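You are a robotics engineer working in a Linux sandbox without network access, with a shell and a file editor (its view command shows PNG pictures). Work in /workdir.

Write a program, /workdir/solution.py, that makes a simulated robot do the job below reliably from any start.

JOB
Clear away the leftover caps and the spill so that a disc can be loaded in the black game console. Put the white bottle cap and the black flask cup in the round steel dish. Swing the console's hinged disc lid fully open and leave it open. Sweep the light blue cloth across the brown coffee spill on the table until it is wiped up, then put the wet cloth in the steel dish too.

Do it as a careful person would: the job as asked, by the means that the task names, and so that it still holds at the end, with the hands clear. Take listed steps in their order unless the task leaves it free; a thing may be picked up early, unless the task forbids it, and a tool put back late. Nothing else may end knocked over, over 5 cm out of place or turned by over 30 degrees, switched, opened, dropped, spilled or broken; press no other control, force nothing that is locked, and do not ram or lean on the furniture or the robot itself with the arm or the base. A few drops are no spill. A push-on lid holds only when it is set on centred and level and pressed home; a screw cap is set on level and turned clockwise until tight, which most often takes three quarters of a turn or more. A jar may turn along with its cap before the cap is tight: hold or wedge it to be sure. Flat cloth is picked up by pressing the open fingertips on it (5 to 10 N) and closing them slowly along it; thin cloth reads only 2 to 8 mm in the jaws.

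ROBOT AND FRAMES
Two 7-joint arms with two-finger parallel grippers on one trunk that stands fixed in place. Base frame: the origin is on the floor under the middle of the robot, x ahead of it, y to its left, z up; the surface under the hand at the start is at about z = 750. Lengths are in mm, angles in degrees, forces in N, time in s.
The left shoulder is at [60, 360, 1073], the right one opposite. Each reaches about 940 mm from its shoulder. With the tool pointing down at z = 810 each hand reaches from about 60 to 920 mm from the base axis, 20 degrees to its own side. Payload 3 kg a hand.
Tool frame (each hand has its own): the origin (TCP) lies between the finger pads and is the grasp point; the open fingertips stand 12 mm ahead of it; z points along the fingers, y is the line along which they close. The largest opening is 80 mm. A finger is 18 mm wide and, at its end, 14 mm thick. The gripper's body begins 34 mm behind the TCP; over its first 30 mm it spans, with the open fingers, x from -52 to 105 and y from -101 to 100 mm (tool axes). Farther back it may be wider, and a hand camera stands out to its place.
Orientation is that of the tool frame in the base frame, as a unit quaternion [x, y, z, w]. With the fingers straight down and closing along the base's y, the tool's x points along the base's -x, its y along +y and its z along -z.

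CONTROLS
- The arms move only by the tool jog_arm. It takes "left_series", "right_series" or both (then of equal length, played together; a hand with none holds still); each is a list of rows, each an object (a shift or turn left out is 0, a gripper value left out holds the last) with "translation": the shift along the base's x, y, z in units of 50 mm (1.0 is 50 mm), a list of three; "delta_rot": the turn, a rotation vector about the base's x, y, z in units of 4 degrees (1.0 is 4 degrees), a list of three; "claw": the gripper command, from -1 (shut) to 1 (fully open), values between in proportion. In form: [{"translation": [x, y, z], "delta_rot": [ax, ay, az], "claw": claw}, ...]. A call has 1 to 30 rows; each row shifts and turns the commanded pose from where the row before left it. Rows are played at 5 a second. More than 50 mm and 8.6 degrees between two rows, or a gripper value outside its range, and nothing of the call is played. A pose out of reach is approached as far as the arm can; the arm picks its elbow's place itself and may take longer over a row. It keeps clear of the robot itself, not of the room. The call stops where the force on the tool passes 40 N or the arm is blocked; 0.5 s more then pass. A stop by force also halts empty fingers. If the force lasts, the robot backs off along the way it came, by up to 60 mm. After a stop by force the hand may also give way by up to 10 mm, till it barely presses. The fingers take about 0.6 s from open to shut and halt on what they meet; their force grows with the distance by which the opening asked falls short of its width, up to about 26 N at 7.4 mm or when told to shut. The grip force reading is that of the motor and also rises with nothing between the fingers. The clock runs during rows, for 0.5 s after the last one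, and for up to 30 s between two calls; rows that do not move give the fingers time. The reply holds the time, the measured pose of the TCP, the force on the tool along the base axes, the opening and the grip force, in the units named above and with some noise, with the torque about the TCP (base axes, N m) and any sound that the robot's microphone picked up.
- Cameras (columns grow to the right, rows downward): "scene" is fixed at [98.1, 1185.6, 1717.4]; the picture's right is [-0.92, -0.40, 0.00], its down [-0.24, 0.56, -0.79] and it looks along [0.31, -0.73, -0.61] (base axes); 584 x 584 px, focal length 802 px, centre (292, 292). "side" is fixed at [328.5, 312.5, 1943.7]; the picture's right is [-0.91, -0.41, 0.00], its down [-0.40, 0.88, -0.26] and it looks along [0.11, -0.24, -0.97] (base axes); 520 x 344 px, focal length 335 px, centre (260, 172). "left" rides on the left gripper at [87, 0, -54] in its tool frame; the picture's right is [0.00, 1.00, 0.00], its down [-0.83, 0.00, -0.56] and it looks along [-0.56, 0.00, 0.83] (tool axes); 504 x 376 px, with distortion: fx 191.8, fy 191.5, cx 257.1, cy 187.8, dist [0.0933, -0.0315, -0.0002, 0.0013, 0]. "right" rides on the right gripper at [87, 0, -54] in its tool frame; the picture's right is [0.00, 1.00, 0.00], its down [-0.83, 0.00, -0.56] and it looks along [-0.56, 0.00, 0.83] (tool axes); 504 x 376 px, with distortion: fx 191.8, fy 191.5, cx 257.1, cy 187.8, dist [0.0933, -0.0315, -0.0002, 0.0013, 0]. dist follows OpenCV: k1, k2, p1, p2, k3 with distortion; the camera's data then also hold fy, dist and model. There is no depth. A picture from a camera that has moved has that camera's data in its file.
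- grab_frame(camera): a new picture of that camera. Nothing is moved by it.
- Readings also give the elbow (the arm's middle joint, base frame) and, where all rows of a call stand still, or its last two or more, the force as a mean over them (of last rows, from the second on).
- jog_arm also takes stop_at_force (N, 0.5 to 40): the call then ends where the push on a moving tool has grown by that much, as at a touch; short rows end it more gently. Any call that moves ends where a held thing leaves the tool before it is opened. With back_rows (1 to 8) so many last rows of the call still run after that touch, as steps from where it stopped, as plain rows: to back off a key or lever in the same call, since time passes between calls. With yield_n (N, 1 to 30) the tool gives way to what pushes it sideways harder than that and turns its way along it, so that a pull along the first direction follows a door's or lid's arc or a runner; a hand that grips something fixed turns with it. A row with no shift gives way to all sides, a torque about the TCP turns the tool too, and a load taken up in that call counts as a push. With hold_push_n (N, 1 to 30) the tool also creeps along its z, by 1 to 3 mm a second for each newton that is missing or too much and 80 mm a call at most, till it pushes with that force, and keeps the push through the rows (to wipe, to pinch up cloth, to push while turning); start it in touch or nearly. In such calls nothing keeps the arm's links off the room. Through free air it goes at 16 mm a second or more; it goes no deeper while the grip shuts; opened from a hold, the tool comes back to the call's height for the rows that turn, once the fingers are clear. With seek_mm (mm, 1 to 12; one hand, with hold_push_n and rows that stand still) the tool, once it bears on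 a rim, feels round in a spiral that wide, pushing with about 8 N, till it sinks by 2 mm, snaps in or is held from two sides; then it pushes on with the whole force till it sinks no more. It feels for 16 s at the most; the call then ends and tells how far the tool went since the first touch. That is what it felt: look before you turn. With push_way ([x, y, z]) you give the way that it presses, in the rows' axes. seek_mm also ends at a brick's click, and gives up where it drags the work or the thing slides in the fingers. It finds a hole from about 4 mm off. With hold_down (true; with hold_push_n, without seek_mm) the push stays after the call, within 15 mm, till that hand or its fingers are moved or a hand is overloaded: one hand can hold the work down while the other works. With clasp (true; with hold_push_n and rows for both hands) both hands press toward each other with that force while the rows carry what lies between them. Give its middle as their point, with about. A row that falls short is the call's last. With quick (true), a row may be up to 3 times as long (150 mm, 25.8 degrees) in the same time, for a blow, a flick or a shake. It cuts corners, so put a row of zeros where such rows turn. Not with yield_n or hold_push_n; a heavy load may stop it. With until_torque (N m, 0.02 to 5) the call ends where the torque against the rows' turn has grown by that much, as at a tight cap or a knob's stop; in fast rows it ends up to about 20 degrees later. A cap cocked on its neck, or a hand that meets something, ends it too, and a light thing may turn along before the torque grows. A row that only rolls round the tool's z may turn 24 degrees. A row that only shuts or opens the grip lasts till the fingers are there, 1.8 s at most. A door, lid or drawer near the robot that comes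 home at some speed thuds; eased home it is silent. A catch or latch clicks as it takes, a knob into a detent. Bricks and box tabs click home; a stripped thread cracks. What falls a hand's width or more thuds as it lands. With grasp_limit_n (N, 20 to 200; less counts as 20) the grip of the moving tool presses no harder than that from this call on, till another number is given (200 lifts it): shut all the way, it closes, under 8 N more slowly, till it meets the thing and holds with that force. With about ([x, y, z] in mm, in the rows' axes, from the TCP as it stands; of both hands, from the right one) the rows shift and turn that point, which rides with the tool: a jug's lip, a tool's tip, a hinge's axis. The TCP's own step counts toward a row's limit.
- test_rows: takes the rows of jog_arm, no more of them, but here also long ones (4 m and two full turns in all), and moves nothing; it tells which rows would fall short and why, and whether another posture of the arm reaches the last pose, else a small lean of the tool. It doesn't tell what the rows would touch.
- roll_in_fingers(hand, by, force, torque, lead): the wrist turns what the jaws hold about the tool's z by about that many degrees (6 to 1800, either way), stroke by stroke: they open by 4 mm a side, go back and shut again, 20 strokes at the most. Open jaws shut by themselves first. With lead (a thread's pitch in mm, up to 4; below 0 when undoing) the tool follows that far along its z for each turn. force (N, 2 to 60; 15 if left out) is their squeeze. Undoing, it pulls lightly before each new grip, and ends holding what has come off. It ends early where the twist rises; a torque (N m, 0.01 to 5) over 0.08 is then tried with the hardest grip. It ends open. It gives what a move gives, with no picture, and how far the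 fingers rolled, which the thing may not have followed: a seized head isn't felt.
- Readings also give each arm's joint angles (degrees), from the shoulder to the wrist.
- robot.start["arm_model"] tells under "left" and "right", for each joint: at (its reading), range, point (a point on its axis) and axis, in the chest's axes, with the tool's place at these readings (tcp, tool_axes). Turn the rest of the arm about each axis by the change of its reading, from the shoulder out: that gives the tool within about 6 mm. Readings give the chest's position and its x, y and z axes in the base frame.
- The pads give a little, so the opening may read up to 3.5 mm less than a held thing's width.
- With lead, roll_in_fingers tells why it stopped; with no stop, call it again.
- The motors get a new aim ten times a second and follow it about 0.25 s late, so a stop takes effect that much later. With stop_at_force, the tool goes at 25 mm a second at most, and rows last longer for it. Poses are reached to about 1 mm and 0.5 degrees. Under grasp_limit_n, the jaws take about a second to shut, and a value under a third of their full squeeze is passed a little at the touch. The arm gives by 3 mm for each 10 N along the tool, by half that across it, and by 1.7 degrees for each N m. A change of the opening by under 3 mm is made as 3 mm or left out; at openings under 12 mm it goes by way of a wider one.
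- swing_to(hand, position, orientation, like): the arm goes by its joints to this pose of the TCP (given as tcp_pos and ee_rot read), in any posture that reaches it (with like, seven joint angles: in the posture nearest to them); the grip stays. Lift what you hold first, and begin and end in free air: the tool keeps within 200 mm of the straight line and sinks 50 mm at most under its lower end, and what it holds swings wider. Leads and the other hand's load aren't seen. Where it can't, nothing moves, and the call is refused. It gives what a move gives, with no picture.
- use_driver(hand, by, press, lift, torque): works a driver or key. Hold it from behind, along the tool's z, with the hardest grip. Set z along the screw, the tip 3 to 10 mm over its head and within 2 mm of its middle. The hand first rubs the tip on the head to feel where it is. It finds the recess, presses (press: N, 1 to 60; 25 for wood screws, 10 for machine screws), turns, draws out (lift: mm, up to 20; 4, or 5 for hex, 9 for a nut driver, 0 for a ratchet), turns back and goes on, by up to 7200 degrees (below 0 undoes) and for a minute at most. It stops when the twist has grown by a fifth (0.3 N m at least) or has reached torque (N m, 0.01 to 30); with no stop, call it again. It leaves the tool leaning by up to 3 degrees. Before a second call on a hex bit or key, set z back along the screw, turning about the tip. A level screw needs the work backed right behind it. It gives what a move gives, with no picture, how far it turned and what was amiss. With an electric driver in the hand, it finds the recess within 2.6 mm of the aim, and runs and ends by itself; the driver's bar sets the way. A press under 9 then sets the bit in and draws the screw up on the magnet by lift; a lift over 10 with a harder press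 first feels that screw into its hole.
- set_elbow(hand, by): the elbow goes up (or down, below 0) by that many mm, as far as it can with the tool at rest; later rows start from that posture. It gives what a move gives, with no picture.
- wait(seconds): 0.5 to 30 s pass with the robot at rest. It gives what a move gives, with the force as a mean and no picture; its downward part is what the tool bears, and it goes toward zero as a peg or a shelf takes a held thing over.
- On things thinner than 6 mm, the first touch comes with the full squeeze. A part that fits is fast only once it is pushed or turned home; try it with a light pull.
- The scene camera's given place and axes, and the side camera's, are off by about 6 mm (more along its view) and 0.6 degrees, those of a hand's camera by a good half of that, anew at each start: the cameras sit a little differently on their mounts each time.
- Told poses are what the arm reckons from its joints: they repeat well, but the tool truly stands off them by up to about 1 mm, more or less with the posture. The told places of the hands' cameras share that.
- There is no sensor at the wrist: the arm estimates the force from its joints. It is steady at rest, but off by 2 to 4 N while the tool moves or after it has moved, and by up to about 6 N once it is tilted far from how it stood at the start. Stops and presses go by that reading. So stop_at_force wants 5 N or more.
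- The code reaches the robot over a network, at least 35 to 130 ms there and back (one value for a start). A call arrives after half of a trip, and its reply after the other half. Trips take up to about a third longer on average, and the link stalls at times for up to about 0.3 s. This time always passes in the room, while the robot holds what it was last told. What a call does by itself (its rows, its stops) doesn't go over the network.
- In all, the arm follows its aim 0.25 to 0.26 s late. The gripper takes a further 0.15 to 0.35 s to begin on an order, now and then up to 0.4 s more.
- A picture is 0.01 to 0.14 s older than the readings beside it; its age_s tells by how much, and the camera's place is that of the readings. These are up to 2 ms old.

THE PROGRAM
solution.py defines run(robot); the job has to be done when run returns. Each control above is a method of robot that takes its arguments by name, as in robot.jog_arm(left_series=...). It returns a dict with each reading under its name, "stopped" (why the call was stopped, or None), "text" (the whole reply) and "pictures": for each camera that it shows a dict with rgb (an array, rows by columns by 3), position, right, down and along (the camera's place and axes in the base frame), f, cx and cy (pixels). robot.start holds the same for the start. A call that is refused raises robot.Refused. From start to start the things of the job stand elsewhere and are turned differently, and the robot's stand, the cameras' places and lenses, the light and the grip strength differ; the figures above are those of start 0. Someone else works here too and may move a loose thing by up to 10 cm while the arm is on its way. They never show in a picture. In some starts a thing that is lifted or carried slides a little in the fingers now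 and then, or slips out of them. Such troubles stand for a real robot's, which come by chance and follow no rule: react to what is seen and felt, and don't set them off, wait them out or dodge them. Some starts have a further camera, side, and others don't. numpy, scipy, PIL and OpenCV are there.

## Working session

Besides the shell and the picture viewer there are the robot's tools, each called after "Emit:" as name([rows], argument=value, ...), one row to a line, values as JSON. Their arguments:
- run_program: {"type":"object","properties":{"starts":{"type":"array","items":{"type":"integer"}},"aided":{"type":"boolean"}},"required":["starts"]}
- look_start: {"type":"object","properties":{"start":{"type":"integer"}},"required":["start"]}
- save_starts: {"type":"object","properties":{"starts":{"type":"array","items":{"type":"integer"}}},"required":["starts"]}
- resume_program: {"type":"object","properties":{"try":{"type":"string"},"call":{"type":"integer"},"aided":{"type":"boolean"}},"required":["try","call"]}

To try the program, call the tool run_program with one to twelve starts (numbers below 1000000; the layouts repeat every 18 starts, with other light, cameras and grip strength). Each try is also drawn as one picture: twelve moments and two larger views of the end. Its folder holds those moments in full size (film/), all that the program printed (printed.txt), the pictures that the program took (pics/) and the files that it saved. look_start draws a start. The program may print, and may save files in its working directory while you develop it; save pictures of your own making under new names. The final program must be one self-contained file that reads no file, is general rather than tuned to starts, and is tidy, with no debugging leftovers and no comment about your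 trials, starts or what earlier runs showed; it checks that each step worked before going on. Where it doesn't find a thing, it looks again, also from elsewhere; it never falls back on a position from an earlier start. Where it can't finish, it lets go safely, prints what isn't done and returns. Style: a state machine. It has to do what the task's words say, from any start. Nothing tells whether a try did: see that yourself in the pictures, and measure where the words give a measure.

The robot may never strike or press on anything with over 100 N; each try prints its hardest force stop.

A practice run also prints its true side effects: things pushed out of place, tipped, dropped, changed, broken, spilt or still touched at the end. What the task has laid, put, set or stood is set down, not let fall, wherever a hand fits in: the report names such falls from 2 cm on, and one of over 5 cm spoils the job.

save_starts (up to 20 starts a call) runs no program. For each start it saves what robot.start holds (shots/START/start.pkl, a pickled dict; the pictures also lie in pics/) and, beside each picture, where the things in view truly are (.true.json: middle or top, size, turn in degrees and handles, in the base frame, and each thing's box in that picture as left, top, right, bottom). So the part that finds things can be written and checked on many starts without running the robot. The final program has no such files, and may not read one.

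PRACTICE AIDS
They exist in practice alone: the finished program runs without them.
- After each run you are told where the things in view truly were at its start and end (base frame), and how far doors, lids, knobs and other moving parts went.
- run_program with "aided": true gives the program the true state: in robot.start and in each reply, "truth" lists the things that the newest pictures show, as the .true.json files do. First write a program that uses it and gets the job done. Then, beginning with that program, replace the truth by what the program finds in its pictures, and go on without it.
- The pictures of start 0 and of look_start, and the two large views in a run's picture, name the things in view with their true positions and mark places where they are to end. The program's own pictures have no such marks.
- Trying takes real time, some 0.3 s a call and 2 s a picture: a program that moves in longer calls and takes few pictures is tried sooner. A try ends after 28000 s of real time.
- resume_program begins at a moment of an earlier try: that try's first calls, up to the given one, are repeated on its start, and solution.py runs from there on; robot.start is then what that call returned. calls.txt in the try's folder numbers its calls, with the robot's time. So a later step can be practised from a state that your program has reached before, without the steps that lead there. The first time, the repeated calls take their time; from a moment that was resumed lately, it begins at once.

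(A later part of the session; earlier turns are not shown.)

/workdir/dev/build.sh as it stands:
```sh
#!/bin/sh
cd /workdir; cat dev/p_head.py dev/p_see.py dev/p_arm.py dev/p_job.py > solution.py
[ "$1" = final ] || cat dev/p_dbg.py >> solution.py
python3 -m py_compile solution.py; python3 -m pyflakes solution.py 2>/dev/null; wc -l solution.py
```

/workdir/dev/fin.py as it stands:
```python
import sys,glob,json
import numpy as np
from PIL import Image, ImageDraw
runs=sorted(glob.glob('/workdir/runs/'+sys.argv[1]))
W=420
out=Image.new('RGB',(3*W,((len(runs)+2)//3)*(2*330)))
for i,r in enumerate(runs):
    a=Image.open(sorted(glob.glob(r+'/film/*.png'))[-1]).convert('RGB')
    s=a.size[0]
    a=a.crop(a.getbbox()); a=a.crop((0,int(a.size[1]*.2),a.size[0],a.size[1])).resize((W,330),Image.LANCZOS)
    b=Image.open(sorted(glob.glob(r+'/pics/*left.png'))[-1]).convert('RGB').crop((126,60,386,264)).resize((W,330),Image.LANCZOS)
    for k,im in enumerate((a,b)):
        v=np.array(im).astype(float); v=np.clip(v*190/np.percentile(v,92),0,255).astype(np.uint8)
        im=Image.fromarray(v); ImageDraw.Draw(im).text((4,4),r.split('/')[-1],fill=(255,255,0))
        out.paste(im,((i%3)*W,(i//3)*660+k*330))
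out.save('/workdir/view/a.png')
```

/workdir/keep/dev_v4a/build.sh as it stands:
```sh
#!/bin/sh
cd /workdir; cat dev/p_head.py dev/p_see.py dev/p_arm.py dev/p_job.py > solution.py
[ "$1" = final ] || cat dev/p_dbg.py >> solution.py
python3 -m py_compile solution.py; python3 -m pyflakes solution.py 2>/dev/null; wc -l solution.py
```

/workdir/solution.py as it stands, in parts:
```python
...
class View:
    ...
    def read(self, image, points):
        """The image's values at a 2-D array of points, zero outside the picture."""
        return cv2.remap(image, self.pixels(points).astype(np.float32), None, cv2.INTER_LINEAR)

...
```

Emit:
resume_program(try="081_start170", call=1)

```text
start 170: the program ran to its end; ended at 388 s after 249 calls; force stops 0; side effects: none; picture: runs/088_start170/film.png
truly, at the start (base frame, mm): bottle cap middle [750.0, 170.0, 819.0], turned -90.0 degrees; steel parts dish middle [357.0, -162.0, 771.0], turned -171.0 degrees; flask cup middle [820.0, 220.0, 844.0], turned -90.0 degrees; disc lid middle [796.0, 203.0, 809.0], turned to -0.0 degrees (shut 0.0, open 100.0); microfibre cloth middle [350.0, 428.0, 753.0], its own corners [[254.0, 511.0, 754.0], [266.0, 333.0, 753.0], [445.0, 345.0, 755.0], [434.0, 524.0, 753.0]], 100% lying open; alcohol bottle middle [527.0, -238.0, 846.0], turned -38.0 degrees; hook pick middle [545.0, -55.0, 758.0], turned 1.0 degrees; small glass dish middle [575.0, -145.0, 767.0], turned -90.0 degrees; wooden toothpick middle [515.0, -102.0, 751.0], turned 13.0 degrees; cotton bud middle [520.0, -8.0, 752.0], turned 17.0 degrees; console power plug middle [657.0, 52.0, 779.0], turned -90.0 degrees; console power button middle [722.0, 66.0, 807.0], slid to -0.0 (shut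 0.0, open 2.0); console power cord middle [692.0, -4.0, 763.0]; torch button middle [495.0, 120.0, 770.0], slid to -0.0 (shut 0.0, open 2.0); console video plug middle [565.0, 247.0, 755.0], turned -140.0 degrees; power strip switch middle [772.0, -75.0, 783.0], turned to 12.0 degrees (shut -12.0, open 12.0)
truly, at the end (base frame, mm): bottle cap middle [403.0, -162.0, 773.0], turned -150.0 degrees; steel parts dish middle [362.0, -163.0, 771.0], turned -176.0 degrees; flask cup middle [820.0, 220.0, 844.0], turned -90.0 degrees; disc lid middle [796.0, 203.0, 809.0], turned to -0.0 degrees (shut 0.0, open 100.0); microfibre cloth middle [350.0, 428.0, 753.0], its own corners [[254.0, 511.0, 754.0], [266.0, 333.0, 753.0], [445.0, 345.0, 755.0], [434.0, 524.0, 753.0]], 100% lying open; flowered mug middle [559.0, -620.0, 802.0], turned -131.0 degrees; torch button middle [495.0, 120.0, 770.0], slid to -0.0 (shut 0.0, open 2.0); pocket torch middle [495.0, 135.0, 760.0], turned -90.0 degrees; console video plug middle [565.0, 247.0, 755.0], turned -140.0 degrees; alcohol bottle middle [527.0, -238.0, 846.0], turned -38.0 degrees; cotton bud middle [520.0, -8.0, 752.0], turned 17.0 degrees
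truly, parts that move: disc lid turns from 0 (shut) to 100 (open) degrees: -0 at the start, -0 to -0 on the way, -0 at the end; console power button slides from 0 (shut) to 2 (open) mm: -0 at the start, -0 to -0 on the way, -0 at the end; torch button slides from 0 (shut) to 2 (open) mm: -0 at the start, -0 to -0 on the way, -0 at the end; power strip switch turns from -12 (shut) to 12 (open) degrees: 12 at the start, 12 to 12 on the way, 12 at the end; blue case lid turns from 0 (shut) to 178 (open) degrees: -0 at the start, -0 to -0 on the way, -0 at the end
nook [654  85]
  aim [620. 107. 766.] 52 (12, -15) None
  done 2
nook [654 150]
  aim [611. 103. 766.] 52 (12, -15) None
  done 2
nook [ 425. -123.    0.]
  aim [468. -97. 766.] 52 (0, 30) None
  done 2
nook [521 135]
  aim [556. 138. 766.] 52 (0, 30) None
  done 2
nook [330. -88.   0.]
  aim [310. -38. 766.] 52 (0, -30) None
  done 2
nook [556 -40]
  aim [572.  11. 766.] 52 (12, 45) None
  done 2
```

```bash
cd /workdir && dev/build.sh final && awk 'length>120' solution.py | head && wc solution.py && cat dev/p_job.py
```

```text
1117 solution.py
 1117  6657 54685 solution.py
# ---------------------------------------------------------------------------------------------
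# The job

LOOKOUTS = [((430, 220, 1130), -25, 0), ((430, 0, 1070), -25, 0), ((620, 200, 1070), -10, 0),
            ((460, 480, 1100), -25, 0), ((440, -90, 1060), -15, -45)]
HANG = {'cap': 16, 'cup': 52, 'cloth': 190}    # how far a carried thing hangs below the hand
CUP_OFFSET = 26                                # the cup is set against one side of the dish
TRIES = 12


class Job:
    """A state machine: each state does one step, checks it and returns the state to go on with."""

    def __init__(self, robot):
        self.robot, self.arm, self.camera = robot, Arm(robot, 'left'), Camera()
        self.view = self.console = self.cloth = None
        self.places = {}                # where each thing was last seen
        self.axes = {}                  # the heading of its axis, if it lay on its side
        self.doubted = None             # a place that the last look before a grasp did not confirm
        self.blocked = []               # openings and headings at which the hand met something in this step
        self.load = None                # what the hand carries
        self.grasp_tilt = 0.0
        self.early_touches = 0          # how often the load has met something on its way down
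        self.lid = 0.0                  # the lid's angle
        self.free_side = 0.0            # heading from the cup in the dish to the room left beside it
        self.overhang = 0.0             # heading from the dish to where the cloth hangs over its rim
        self.tidyings = 0
        self.visits = Counter()
        self.todo = {'park the right hand and look round': self.prepare,
                     'put the bottle cap in the dish': self.take_cap,
                     'put the flask cup in the dish': self.check_cup,
                     'open the disc lid': self.check_lid,
                     'wipe up the spill': self.take_cloth,
                     'put the cloth in the dish': self.check_cloth}

    def run(self):
        state = self.prepare
        while state and self.visits[state] < TRIES:
            self.visits[state] += 1
            try:
                self.untwist()
                state = state()
            except Exception as trouble:
                print(f'{state.__name__}: {trouble}')
                self.let_go()
                state = self.current_step()
        self.let_go()
        self.withdraw()
        print('Not done: ' + '; '.join(self.todo) if self.todo else 'All done.')

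    def current_step(self):
        return next(iter(self.todo.values()), None)

    def next_step(self):
        del self.todo[next(iter(self.todo))]
        self.blocked = []
        return self.current_step()

    def let_go(self):
        """Set down whatever is held, and come up with open jaws."""
        arm = self.arm
        with contextlib.suppress(Trouble, self.robot.Refused):
            if self.load:
                self.unload()
                arm.grip(0)
                if arm.holding:
                    arm.move(at(arm.pos, TABLE + 14), step=5, stop_at_force=7)
        with contextlib.suppress(Trouble, self.robot.Refused):
            arm.grip(min(80, arm.gap + 20))
            if arm.pos[2] < CRUISE - 10:
                arm.move(at(arm.pos, CRUISE), step=20, stop_at_force=15)

    def unload(self):
        """From now on the load is to be looked for under the hand."""
        self.places[self.load] = self.floor(self.arm.pos, 0, 1)[0, 0]
        self.load, self.early_touches = None, 0

    def release(self, opening):
        self.unload()
        self.arm.grip(opening)

    def withdraw(self):
        with contextlib.suppress(Trouble, self.robot.Refused):
            self.go_to_lookout(LOOKOUTS[0])

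    def untwist(self):
        """Working close in twists the arm round its shoulder till it has no play; this is undone high up."""
        if abs(self.arm.joints[2]) > 70 and not self.load:
            self.withdraw()
            with contextlib.suppress(self.robot.Refused):
                self.arm.swing(LOOKOUTS[0][0], aim(*LOOKOUTS[0][1:]))

    # Looking

    def picture(self):
        return self.robot.grab_frame(camera='left')['pictures']['left']

    def look(self):
        self.view = View(self.picture(), self.camera, self.arm.gap)

    def go_to_lookout(self, lookout):
        self.arm.travel(np.array(lookout[0], float), aim(*lookout[1:]))

    def floor(self, near, reach, step):
        """A grid of the places where something could stand: table, console, shut lid or dish."""
        points = grid(near, TABLE, reach, step)
        if self.console:
            points[..., 2] = self.console.height(points)
        if 'dish' in self.places:
            inside = np.linalg.norm((points - self.places['dish'])[..., :2], axis=2) < DISH_FLOOR_RADIUS
            points[inside, 2] = DISH_FLOOR
        return points

    def in_dish(self, place):
        return apart(place, self.places['dish']) < DISH_FLOOR_RADIUS

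    def spot(self, name, near, reach):
        """Find a thing in the newest picture, within reach of a point; remember and return its place."""
        view, place, axis, coarse = self.view, None, None, 3.0 if reach > 40 else 1.5
        if name == 'console':
            console = find_console(view, near, reach, max(0.6, reach / 220))
            if console:
                self.console, place = console, console.tab
        elif name == 'dish':
            rough, _ = find_dish(view, near, reach, coarse)
            moved, unmoved = find_dish(view, rough, 9, 1.5), find_dish(view, near, 9, 1.5)
            fine, score = moved if moved[1] > unmoved[1] + 0.06 or apart(rough, near) < 12 else unmoved
            place = fine if score > (0.5 if reach > 200 else 0.26 if self.load else 0.34) else None
        elif name == 'cap':
            place, axis = self.spot_cap(self.floor(near, reach, coarse), reach > 200)
        elif name == 'cup':
            place, axis = self.spot_cup(self.floor(near, reach, coarse + 1), coarse + 1)
        elif name == 'cloth':
            self.cloth = find_cloth(view, near, reach + 100, 2.5)
            place = self.cloth and self.cloth.centre
        elif name == 'spill':
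            spill = find_spill(view, near, reach, 1.5, 30 if reach < 150 else 300)
            place = spill and spill.centre
        if place is not None:
            self.places[name], self.axes[name] = place, axis
        return place

    def spot_cap(self, feet, from_afar):
        """The cap's place and, on its side, its axis; the dish's gleams look much like a cap on its side."""
        rough, _ = find_cap(self.view, feet)
        place, score = find_cap(self.view, self.floor(rough, 6, 0.75))
        if score > (0.52 if self.in_dish(place) else 0.62):
            return place, None
        place, axis, score = find_lying(self.view, feet, CAP, (0.95, np.inf))
        return place if score > (0.83 if self.in_dish(place) else 0.66 if from_afar else 0.75) else None, axis

    def spot_cup(self, feet, step):
        """The cup's place and, on its side, its axis."""
        rough, _ = find_cup(self.view, feet, step)
        place, score = find_cup(self.view, self.floor(rough, 7, 0.7), 2.0)
        lying, axis, lying_score = find_lying(self.view, feet, CUP, (0, 0.75))
        if lying_score > max(0.8, score + 0.08):
            return lying, axis
        return place if score > (0.61 if self.in_dish(place) else 0.67) else None, None

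    def station(self, name):
        """The pose from which a thing is well seen: from above, aslant if it is far off, past what the hand holds."""
        place = self.places[name]
        if name == 'console':
            return self.console.point(26, 0, CRUISE - 10), aim(0, self.console.heading)
        if place[2] > DISH_RIM:
            return at(place - 80 * unit(0), CRUISE + 20), aim(-5)
        heading, far = bearing(place - SHOULDER), np.clip((apart(place, SHOULDER) - 640) / 120, 0, 1)
        if self.load:
            beside = place + (30 - 70 * far) * unit(heading) + 150 * unit(heading + 90)
            return at(beside, DISH_RIM + 60 + HANG['cloth']), aim(-6 + 12 * far, heading)
        above = at(place + (45 - 80 * far) * unit(heading), CRUISE - 10)
        return above, aim(-24 * (1 - far), heading if name == 'dish' else 0)

    def search(self, name, lookouts):
        """Use up lookouts until a thing shows from one of them."""
        while lookouts:
            self.go_to_lookout(lookouts.pop(0))
            self.look()
            if self.spot(name, self.arm.pos + 70 * unit(0), 360) is not None:
                return
        raise Trouble(f'the {name} is nowhere to be seen')

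    def sight(self, name, slack=30):
        """Look at a thing from close by; follow it if it has been moved, search if it is gone."""
        place, last_seen = self.places.get(name), self.places.get(name, LOOKOUTS[1][0])
        lookouts = sorted(LOOKOUTS, key=lambda lookout: apart(lookout[0], last_seen))
        for _ in range(8):
            if place is None:
                self.search(name, lookouts)
            expected = self.places[name]
            self.arm.travel(*self.station(name))
            self.look()
            if name in ('cap', 'cup') and apart(expected, self.places['dish']) < 2 * DISH_RADIUS:
                self.spot('dish', self.places['dish'], 100)
            place = self.spot(name, expected, 140)
            if place is not None and apart(place, expected) < slack:
                return place
        raise Trouble(f'the {name} is not where it seemed to be')

    def still_there(self, name, slack):
        expected = self.places[name]
        self.look()
        place = self.spot(name, expected, 20)
        return place is not None and apart(place, expected) < slack

    def ready_to_grasp(self, name):
        """A last look; a thing that does not show from so near is trusted when sighted twice in one place."""
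        expected, doubted = self.places[name], self.doubted
        sure = self.still_there(name, 10)
        self.doubted = None if sure else expected
        if not sure:
            self.places[name] = expected
        return sure or (doubted is not None and apart(doubted, expected) < 5)

    # Getting ready

    def prepare(self):
        right = Arm(self.robot, 'right')
        right.follow([(at(right.pos, 1050), right.rot), (np.array([330.0, -560.0, 1040.0]), aim(0, -35))])
        for lookout in LOOKOUTS:
            self.go_to_lookout(lookout)
            picture = self.picture()
            if self.camera.calibrate(picture):
                break
        self.view = View(picture, self.camera, self.arm.gap)
        for name in ('console', 'dish', 'cloth', 'spill'):
            self.spot(name, self.arm.pos + 70 * unit(0), 400)
        self.sight('dish')
        self.sight('console')
        self.places['cap'] = self.places['cup'] = self.console.point(TAB_TO_HINGE / 2, 0, LID_TOP)
        return self.next_step()

    # The cap and the cup

    def aim_at_cap(self, pos, opening, tilts):
        """The tilt and heading that leave the hand most room at the cap, within the arm's reach."""
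        cap, cup, dish, axis = self.places['cap'], self.places['cup'], self.places['dish'], self.axes['cap']
        straight = 0 if cap[2] > DISH_RIM else bearing(cap - SHOULDER) / 2

        def merit(choice):
            tilt, heading = choice
            hand = hand_outline(pos, aim(tilt, heading), opening)
            room = min(6, room_beside_cup(cup, hand), room_beside_dish(dish, hand, self.in_dish(cap)))
            snags = int(np.any(hand[:, 2] < self.console.height(hand, 3)))
            snags += sum(o == opening and abs(h - heading) < 35 for o, h in self.blocked)
            clutter = self.view.read(self.view.log, hand[None, :16]).std() if cap[2] < TABLE + 1 else 0
            askew = 0 if axis is None else abs((heading - axis + 45) % 90 - 45)
            awkward = 0.04 * askew + 0.05 * abs(tilt - 0.8 * lean_at(cap)) + 0.01 * abs(heading - straight)
            return room - 4 * snags - 8 * clutter - awkward

        choices = sorted(itertools.product(tilts, range(-75, 76, 15)), key=merit, reverse=True)
        return next((choice for choice in choices[:12] if self.arm.reaches([(pos, aim(*choice))])), choices[0])

    def take_cap(self):
        arm = self.arm
        cap = self.sight('cap', slack=90)
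        if self.cap_stowed():
            return self.next_step()
        self.spot('cup', cap, 160)
        grasp, opening = cap + 16 * UP, 44 if self.in_dish(cap) else 52
        tilt, heading = self.aim_at_cap(grasp, opening, (-12, 0, 12, 20, 28))
        rot = aim(tilt, heading)
        back = rot.apply(-UP)
        arm.travel(grasp + 75 * back, rot, opening=opening)
        if not self.ready_to_grasp('cap'):
            return self.take_cap
        grasp = self.places['cap'] + 16 * UP
        arm.move(grasp + 30 * back, step=20, stop_at_force=12)
        arm.move(grasp, step=5, stop_at_force=8)
        if np.linalg.norm(arm.pos - grasp) > 6:
            self.blocked.append((opening, heading))
            arm.move(grasp + 75 * back, step=15)
            return self.free_cap if len(self.blocked) > 1 and cap[2] < TABLE + 1 else self.take_cap
        arm.grip(0)
        if not 13 < arm.gap < 35:
            raise Trouble('the cap is not in the fingers')
        self.load, self.grasp_tilt = 'cap', tilt
        in_the_way = self.places['cup'][0] < grasp[0] + 30
        arm.move(arm.pos + (90 if in_the_way else 35) * back, step=20)
        return self.put_cap

    def free_cap(self):
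        """A cap in a nook too narrow for the open jaws is drawn onto bare table under the shut fingertips."""
        arm, cap = self.arm, self.sight('cap', slack=90)

        def clutter(heading):
            lane = cap + np.array([ahead * unit(heading) + aside * unit(heading + 90)
                                   for ahead in range(20, 90, 5) for aside in (-18, -9, 0, 9, 18)])
            barred = (self.console.height(lane) > TABLE) | (lane[:, 0] < ROBOT_FRONT + 30)
            return self.view.read(self.view.log, lane[None]).std() + barred.mean()

        way = unit(min(range(0, 360, 10), key=clutter))
        pos = cap + 3 * way + (12 + (CAP_HEIGHT if self.axes['cap'] is None else 2 * CAP_RADIUS)) * UP
        tilt, heading = self.aim_at_cap(pos, 0, (0,))
        arm.travel(pos + 60 * UP, aim(tilt, heading), opening=0)
        if not arm.move(pos + 10 * UP, step=10, stop_at_force=9):
            arm.touch_down(pos[2] - 8, pos[2])
        if arm.pos[2] > pos[2] + 6:
            self.blocked.append((0, heading))
            raise Trouble('the fingers met something above the cap')
        arm.play([{}] * 5 + arm.rows([(arm.pos + 55 * way, arm.rot)], 3), hold_push_n=6, stop_at_force=15)
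        arm.rise(60, step=15)
        self.places['cap'], self.blocked = cap + 40 * way, []
        return self.take_cap

< truncated lines 310-316 >
...level), arm.rot),
                        (at(dish + [50, 140, 0], level), aim(self.grasp_tilt, heading / 2))], step=30)
        arm.follow([(at(arm.pos, max(arm.pos[2], height)), arm.rot),
                    (at(dish + 40 * unit(heading), height), aim(0, heading))], step=30)
        if not self.still_there('dish', 15):
            self.sight('dish')
        if not arm.holding:
            raise Trouble('the fingers are empty')
        return self.places['dish']

    def set_in_dish(self, pos, rot):
        """Lower the held thing until it bears on the dish's floor, with the hand near pos; tell whether it does."""
        arm = self.arm
        detour = [(at(pos, arm.pos[2]), rot)] if apart(arm.pos, pos) > 100 else []
        arm.follow(detour + [(pos + 55 * UP, rot)], step=25)
        if not arm.move(pos + 12 * UP, step=10, stop_at_force=9):
            arm.touch_down(pos[2] - 7, pos[2])
        if arm.pos[2] > pos[2] + 18 + 6 * self.early_touches:    # it may hang lower than it seems
            self.early_touches += 1
            arm.rise(40)
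            return False
        return True

    def put_cap(self):
        arm = self.arm
        dish = self.carry_to_dish(DISH_RIM + 70)
        heading = bearing(dish - SHOULDER) + 62
        rot = aim(max(0, self.grasp_tilt - 12), heading)
        if not self.set_in_dish(at(dish + 42 * unit(heading), DISH_FLOOR + 19), rot):
            return self.put_cap
        self.release(arm.gap + 11)
        arm.rise(70)
        if self.spot('cap', self.sight('dish'), 70) is None or not self.cap_stowed():
            return self.take_cap
        return self.next_step()

    def cap_stowed(self):
        """Tell whether the cap lies in the dish and leaves room for the cup; choose the side that stays free."""
        cap, dish = self.places['cap'], self.places['dish']
        heading = bearing(dish - SHOULDER)

        def room(side):
            return min(apart(dish - CUP_OFFSET * unit(side), cap) - CUP_RADIUS - CAP_RADIUS, 5)

        self.free_side = max(heading + np.arange(-90, 91, 5), key=lambda side: room(side) - 0.01 * abs(side - heading))
        return self.in_dish(cap) and room(self.free_side) > 1

    def cup_place(self):
        return at(self.places['dish'] - CUP_OFFSET * unit(self.free_side), DISH_FLOOR)

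    def check_cup(self):
        """The cup is to stand at its place in the dish; if it has fallen in on its side, it stays so."""
        if apart(self.places['cup'], self.places['dish']) > 2 * DISH_RADIUS:
            return self.take_cup
        dish = self.sight('dish')
        cup, heading = self.spot('cup', dish, 40), bearing(dish - SHOULDER)
        if cup is not None and self.axes['cup'] is None:
            return self.next_step() if apart(cup, self.cup_place()) < 18 else self.take_cup
        cup = find_cup_in_dish(self.view, dish) if cup is None else cup
        if cup is None:
            return self.take_cup
        self.free_side = heading + np.clip(bearing(unit(bearing(dish - cup) - heading)), -75, 75)
        return self.next_step()

    def take_cup(self):
        """The open jaws slide round the cup: from the side where it stands, from above where it lies."""
        arm = self.arm
        cup, axis = self.sight('cup', slack=90), self.axes['cup']
        lean, straight = lean_at(cup), -5 if cup[2] > DISH_RIM else bearing(cup - SHOULDER) / 2
        over_rim = DISH_RIM + 19 - cup[2] if apart(cup, self.places['dish']) < 190 else 0
        if axis is None:
            height, headings, tilts = max(46, over_rim), (straight, straight - 30, straight - 60), (0, 7, 15, -lean)
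        else:
            height, headings, tilts = 43, [straight + (axis - straight + 90) % 180 - 90], (-lean, 0, 15)

        def way_in(cup, tilt, heading):
            grasp = cup + height * UP
            before = grasp - 58 * unit(heading) if axis is None else grasp + 45 * UP
            return [(before + 40 * UP, aim(min(30, tilt + lean), heading)), (before, aim(tilt, heading)),
                    (grasp, aim(tilt, heading))]

        choices = [(lean + tilt, heading) for heading in headings for tilt in tilts]
        tilt, heading = next((choice for choice in choices if arm.reaches(way_in(cup, *choice))), choices[0])
        arm.travel(*way_in(cup, tilt, heading)[0])
        if not self.ready_to_grasp('cup'):
            return self.take_cup
        _, before, grasp = way_in(self.places['cup'], tilt, heading)
        arm.follow([before], step=20)
        arm.follow([grasp], step=10, stop_at_force=12)
        if np.linalg.norm(arm.pos - grasp[0]) > 6:
            raise Trouble('the fingers met something before the cup')
        arm.grip(0)
        if not 62 < arm.gap < 78:
            raise Trouble('the cup is not in the fingers')
        self.load, self.grasp_tilt = 'cup', tilt
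        arm.move(arm.pos + 25 * UP - 10 * unit(heading), step=15)
        return self.put_cup

    def put_cup(self):
        """A cup that has slid in the fingers hangs lower and askew; it is then set down as it is seen to hang."""
        arm = self.arm
        heading = bearing(self.carry_to_dish(DISH_RIM + 92) - SHOULDER)
        pos, rot = self.cup_place() + 47 * UP, aim(self.grasp_tilt, heading)
        if arm.gap < 70 or self.early_touches:
            middle, tilt = find_held_cup(self.view, arm.pos, arm.rot)
            rot = aim(np.clip(tilt, -22, 30), heading)
            pos = self.cup_place() + CUP_HEIGHT / 2 * UP - rot.apply(middle)
        if not self.set_in_dish(pos, rot):
            return self.put_cup
        self.release(80)
        arm.rise(60, step=15)
        return self.check_cup

    # The lid

    def check_lid(self):
        console = self.console
        self.arm.travel(console.point(20, 0, LID_TOP + 270), aim(10, console.heading))
        self.look()
        angle = lid_angle(self.view, console)
        if angle is None or angle < 15:    # from here the first degrees look like none
            self.sight('console')
            self.lid = 0.0
            return self.lift_lid
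        if angle > 92 and self.lid > 95:
            return self.next_step()
        self.lid = angle
        return self.lift_lid if angle < 55 else self.push_lid

    def lift_lid(self):
        """Pinch the tab by its ends and take it round the hinge, far enough to get under the lid."""
        arm, console = self.arm, self.console
        hold = np.array([-2.0, 0.0, 6.0])

        def pose(angle):
            rot = aim(max(0, angle - 25) / 2, console.heading)
            return console.on_lid(angle, TAB_TO_HINGE + 5, 4) - rot.apply(hold), rot

        pos, rot = pose(self.lid)
        arm.travel(pos + 40 * UP, rot, opening=72)
        if self.lid == 0:
            arm.move(pos + 8 * UP, step=15, stop_at_force=12)
            if not arm.touch_down(pos[2] - 8, pos[2] - 1) or arm.pos[2] > pos[2] + 3:
                raise Trouble('the fingertips did not land beside the tab')
            arm.rise(1.5)
            hold = arm.rot.inv().apply(console.on_lid(0, TAB_TO_HINGE + 5, 4) - arm.pos)
        else:
            arm.move(pos, step=5, stop_at_force=8)
        arm.grip(0)
        if not 44 < arm.gap < 56:
            raise Trouble('the tab is not in the fingers')
        angles = [a for a in (1, 2, 3, 4, 6, *range(8, 66, 3)) if a > self.lid]
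        with contextlib.suppress(Trouble):
            arm.follow([pose(angle) for angle in angles])
        lifted = arm.gap > 44 and np.linalg.norm(arm.pos - pose(angles[-1])[0]) < 12
        arm.grip(72)
        arm.move(arm.pos - 50 * unit(console.heading) + 20 * UP)
        self.lid = angles[-1]
        return self.push_lid if lifted else self.check_lid

    def push_lid(self):
        """Push the lid's underside with the shut fingertips until it rests on its stop."""
        arm, console = self.arm, self.console
        rot, tip = aim(50, console.heading), np.array([-9.0, 0.0, 12.0])

        def pose(angle, gap=0.0):
            return console.on_lid(angle, 138, -3 - gap) - rot.apply(tip), rot

        start = min(self.lid, 90)
        arm.follow([(pose(start, 50)[0] + 30 * UP, rot), pose(start, 12)], opening=0)
        arm.follow([pose(angle) for angle in np.arange(start, 93.1, 3)])
        for _ in range(3):
            touched = arm.follow([pose(a) for a in np.arange(max(self.lid, 93), 108, 0.7)], stop_at_force=6)
            reach = arm.pos + arm.rot.apply(tip) - console.on_lid(0, 0)
            self.lid = math.degrees(math.atan2(reach[2], -reach @ unit(console.heading)))
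            if not touched or self.lid > 98:
                break
        arm.move(arm.pos - 70 * unit(console.heading))
        return self.check_lid

    # The spill and the cloth

    def aim_past_cup(self, pos, headings, opening):
        """An orientation within the arm's reach that keeps the hand off the cup in the dish."""
        cup = self.cup_place()
        choices = [aim(tilt, heading) for heading in headings for tilt in (0, -10, -20, 15)]
        for rot in choices:
            if (room_beside_cup(cup, hand_outline(pos, rot, opening)) > 4
                    and self.arm.reaches([(at(pos, CRUISE), rot), (pos, rot)])):
                return rot
        raise Trouble('there is no room for the hand at the cloth')

    def pinch_cloth(self, point, heading, opening):
        arm, heading = self.arm, heading + (0, 45, -45)[len(self.blocked) % 3]
        rot = self.aim_past_cup(at(point, CLOTH_TOP + 12), (heading, heading + 180), opening)
        arm.travel(at(point, CRUISE), rot, opening=opening)
        if not arm.move(at(point, CLOTH_TOP + 20), step=10, stop_at_force=9):
            arm.touch_down(CLOTH_TOP, CLOTH_TOP + 12)
        if arm.pos[2] > DISH_RIM:
            self.blocked.append((opening, heading))
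            raise Trouble('the hand met something above the cloth')
        arm.pinch()
        if not 1.5 < arm.gap < 30:
            raise Trouble('the cloth is not in the fingers')
        self.load = 'cloth'

    def take_cloth(self):
        self.sight('spill')
        centre = self.sight('cloth')
        outward = unit(bearing(centre - SHOULDER))
        self.pinch_cloth(centre + np.clip(285 - apart(centre, SHOULDER), 0, 60) * outward, 0, 80)
        return self.wipe

    def wipe(self):
        """Press the cloth on the table and draw it to and fro across the spill, then off to the side."""
        arm, spill = self.arm, self.places['spill']
        middle = at(spill - 15 * unit(0), arm.pos[2])
        along = unit(bearing(middle - arm.pos))
        stops = [middle + distance * along for distance in (25, -40, 25, -205)]
        arm.follow([(stop, arm.rot) for stop in stops], step=12, hold_push_n=6)
        self.release(80)
        arm.rise(40)
        arm.travel(*self.station('spill'))
        self.look()
        if self.spot('spill', spill, 100) is not None:
            return self.take_cloth
        cloth = self.spot('cloth', self.places['cloth'], 140)
        if cloth is not None and np.linalg.norm(self.cloth.points - spill, axis=1).min() < 30:
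            return self.take_cloth
        return self.next_step()

    def take_corner(self):
        """Held near a corner, the cloth hangs slim enough to go in beside the cup."""
        centre, dish = self.sight('cloth'), self.places['dish']
        spokes = self.cloth.points - centre
        from_dish = np.linalg.norm((self.cloth.points - dish)[:, :2], axis=1)
        merit = np.linalg.norm(spokes, axis=1) + spokes @ unit(40) + 3 * np.minimum(from_dish, DISH_RADIUS + 85)
        corner = spokes[np.argmax(merit)]
        self.pinch_cloth(centre + corner - 38 * unit(bearing(corner)), bearing(corner), 50)
        self.arm.move(at(self.arm.pos, DISH_RIM + 60 + HANG['cloth']), step=20)
        return self.put_cloth

    def put_cloth(self):
        """Lower the cloth into the crescent beside the cup, its corners in line along the crescent."""
        arm = self.arm
        dish = self.sight('dish')
        if not arm.holding:
            raise Trouble('the fingers are empty')
        out, along, rot = unit(self.free_side), unit(self.free_side + 90), aim(0, self.free_side + 55)
        path = [(at(dish + outward * out + sideways * along, DISH_RIM + height), rot) for outward, sideways, height
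                in ((68, 22, 250), (68, 22, 175), (35, 2, 148), (35, 8, 100), (36, 14, 16))]
        arm.follow(path[:1], step=20)
        arm.follow(path[1:], step=6, stop_at_force=9)
        if arm.pos[2] > DISH_RIM + (45 if self.visits[self.put_cloth] < 3 else 75):
            arm.move(at(arm.pos, path[0][0][2]), step=20)
            return self.put_cloth
        self.release(30)
        arm.rise(110, step=15)
        self.tidyings = 0
        return self.check_cloth

    def check_cloth(self):
        dish = self.sight('dish')
        patches = [blob.points for blob in self.view.blobs(BLUE, DISH_RIM, dish, 200, 2)
                   if apart(blob.centre, dish) < DISH_RADIUS + 70]
        if sum(map(len, patches)) < 500:
            return self.take_corner
        spokes = np.vstack(patches) - at(dish, DISH_RIM)
        distances = np.linalg.norm(spokes, axis=1)
        over = distances > DISH_RADIUS + 4
        if over.mean() > 0.6:
            self.places['cloth'] = at(dish + spokes.mean(0), CLOTH_TOP)
            return self.take_corner
        self.tidyings += 1
        if over.mean() < min(0.04 + 0.03 * self.tidyings, 0.25):    # a stiff fold may stay over the rim
            return self.next_step()
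        self.overhang = bearing(spokes[np.argmax(distances)] + 2 * spokes[over].mean(0))
        return self.fold_cloth if over.mean() > 0.35 or self.tidyings % 3 == 0 else self.tuck_cloth

    def tuck_cloth(self):
        """Pressed down just inside the rim, a fold that stands out over it is drawn in."""
        arm, dish = self.arm, self.places['dish']
        heading = self.free_side + np.clip(bearing(unit(self.overhang - self.free_side)), -70, 70)
        path = [at(dish + outward * unit(heading), z)
                for outward, z in ((60, DISH_RIM + 80), (58, DISH_RIM + 27), (42, DISH_FLOOR + 20))]
        rot = self.aim_past_cup(path[-1], ((heading + self.free_side) / 2, heading, self.free_side), 0)
        arm.travel(path[0], rot, opening=0)
        arm.follow([(pos, rot) for pos in path[1:]], step=5, stop_at_force=8)
        arm.rise(80, step=15)
        return self.check_cloth

    def fold_cloth(self):
        """Take a flap that lies out of the dish, lift it over the rim and lay it inside."""
        arm, dish, out = self.arm, self.places['dish'], unit(self.overhang)
        self.pinch_cloth(dish + (DISH_RADIUS + 18) * out, self.overhang, 80)
        path = [at(arm.pos, DISH_RIM + 30), at(dish + 70 * out, DISH_RIM + 75), at(dish + 30 * out, DISH_RIM + 75)]
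        arm.follow([(pos, arm.rot) for pos in path], step=10)
        arm.move(at(dish + 40 * out, DISH_RIM + 2), step=6, stop_at_force=9)
        self.release(30)
        arm.rise(90, step=15)
        return self.check_cloth


def run(robot):
    Job(robot).run()
```

```bash
cd /workdir && cp solution.py keep/solution_v7_final.py && python3 -c "import ast;ast.parse(open('solution.py').read())" && python3 dev/fin.py '081_start15[4-9]' && cp view/a.png view/b.png && python3 dev/fin.py '081_start1[67]*'
```

```text
(no output)
```

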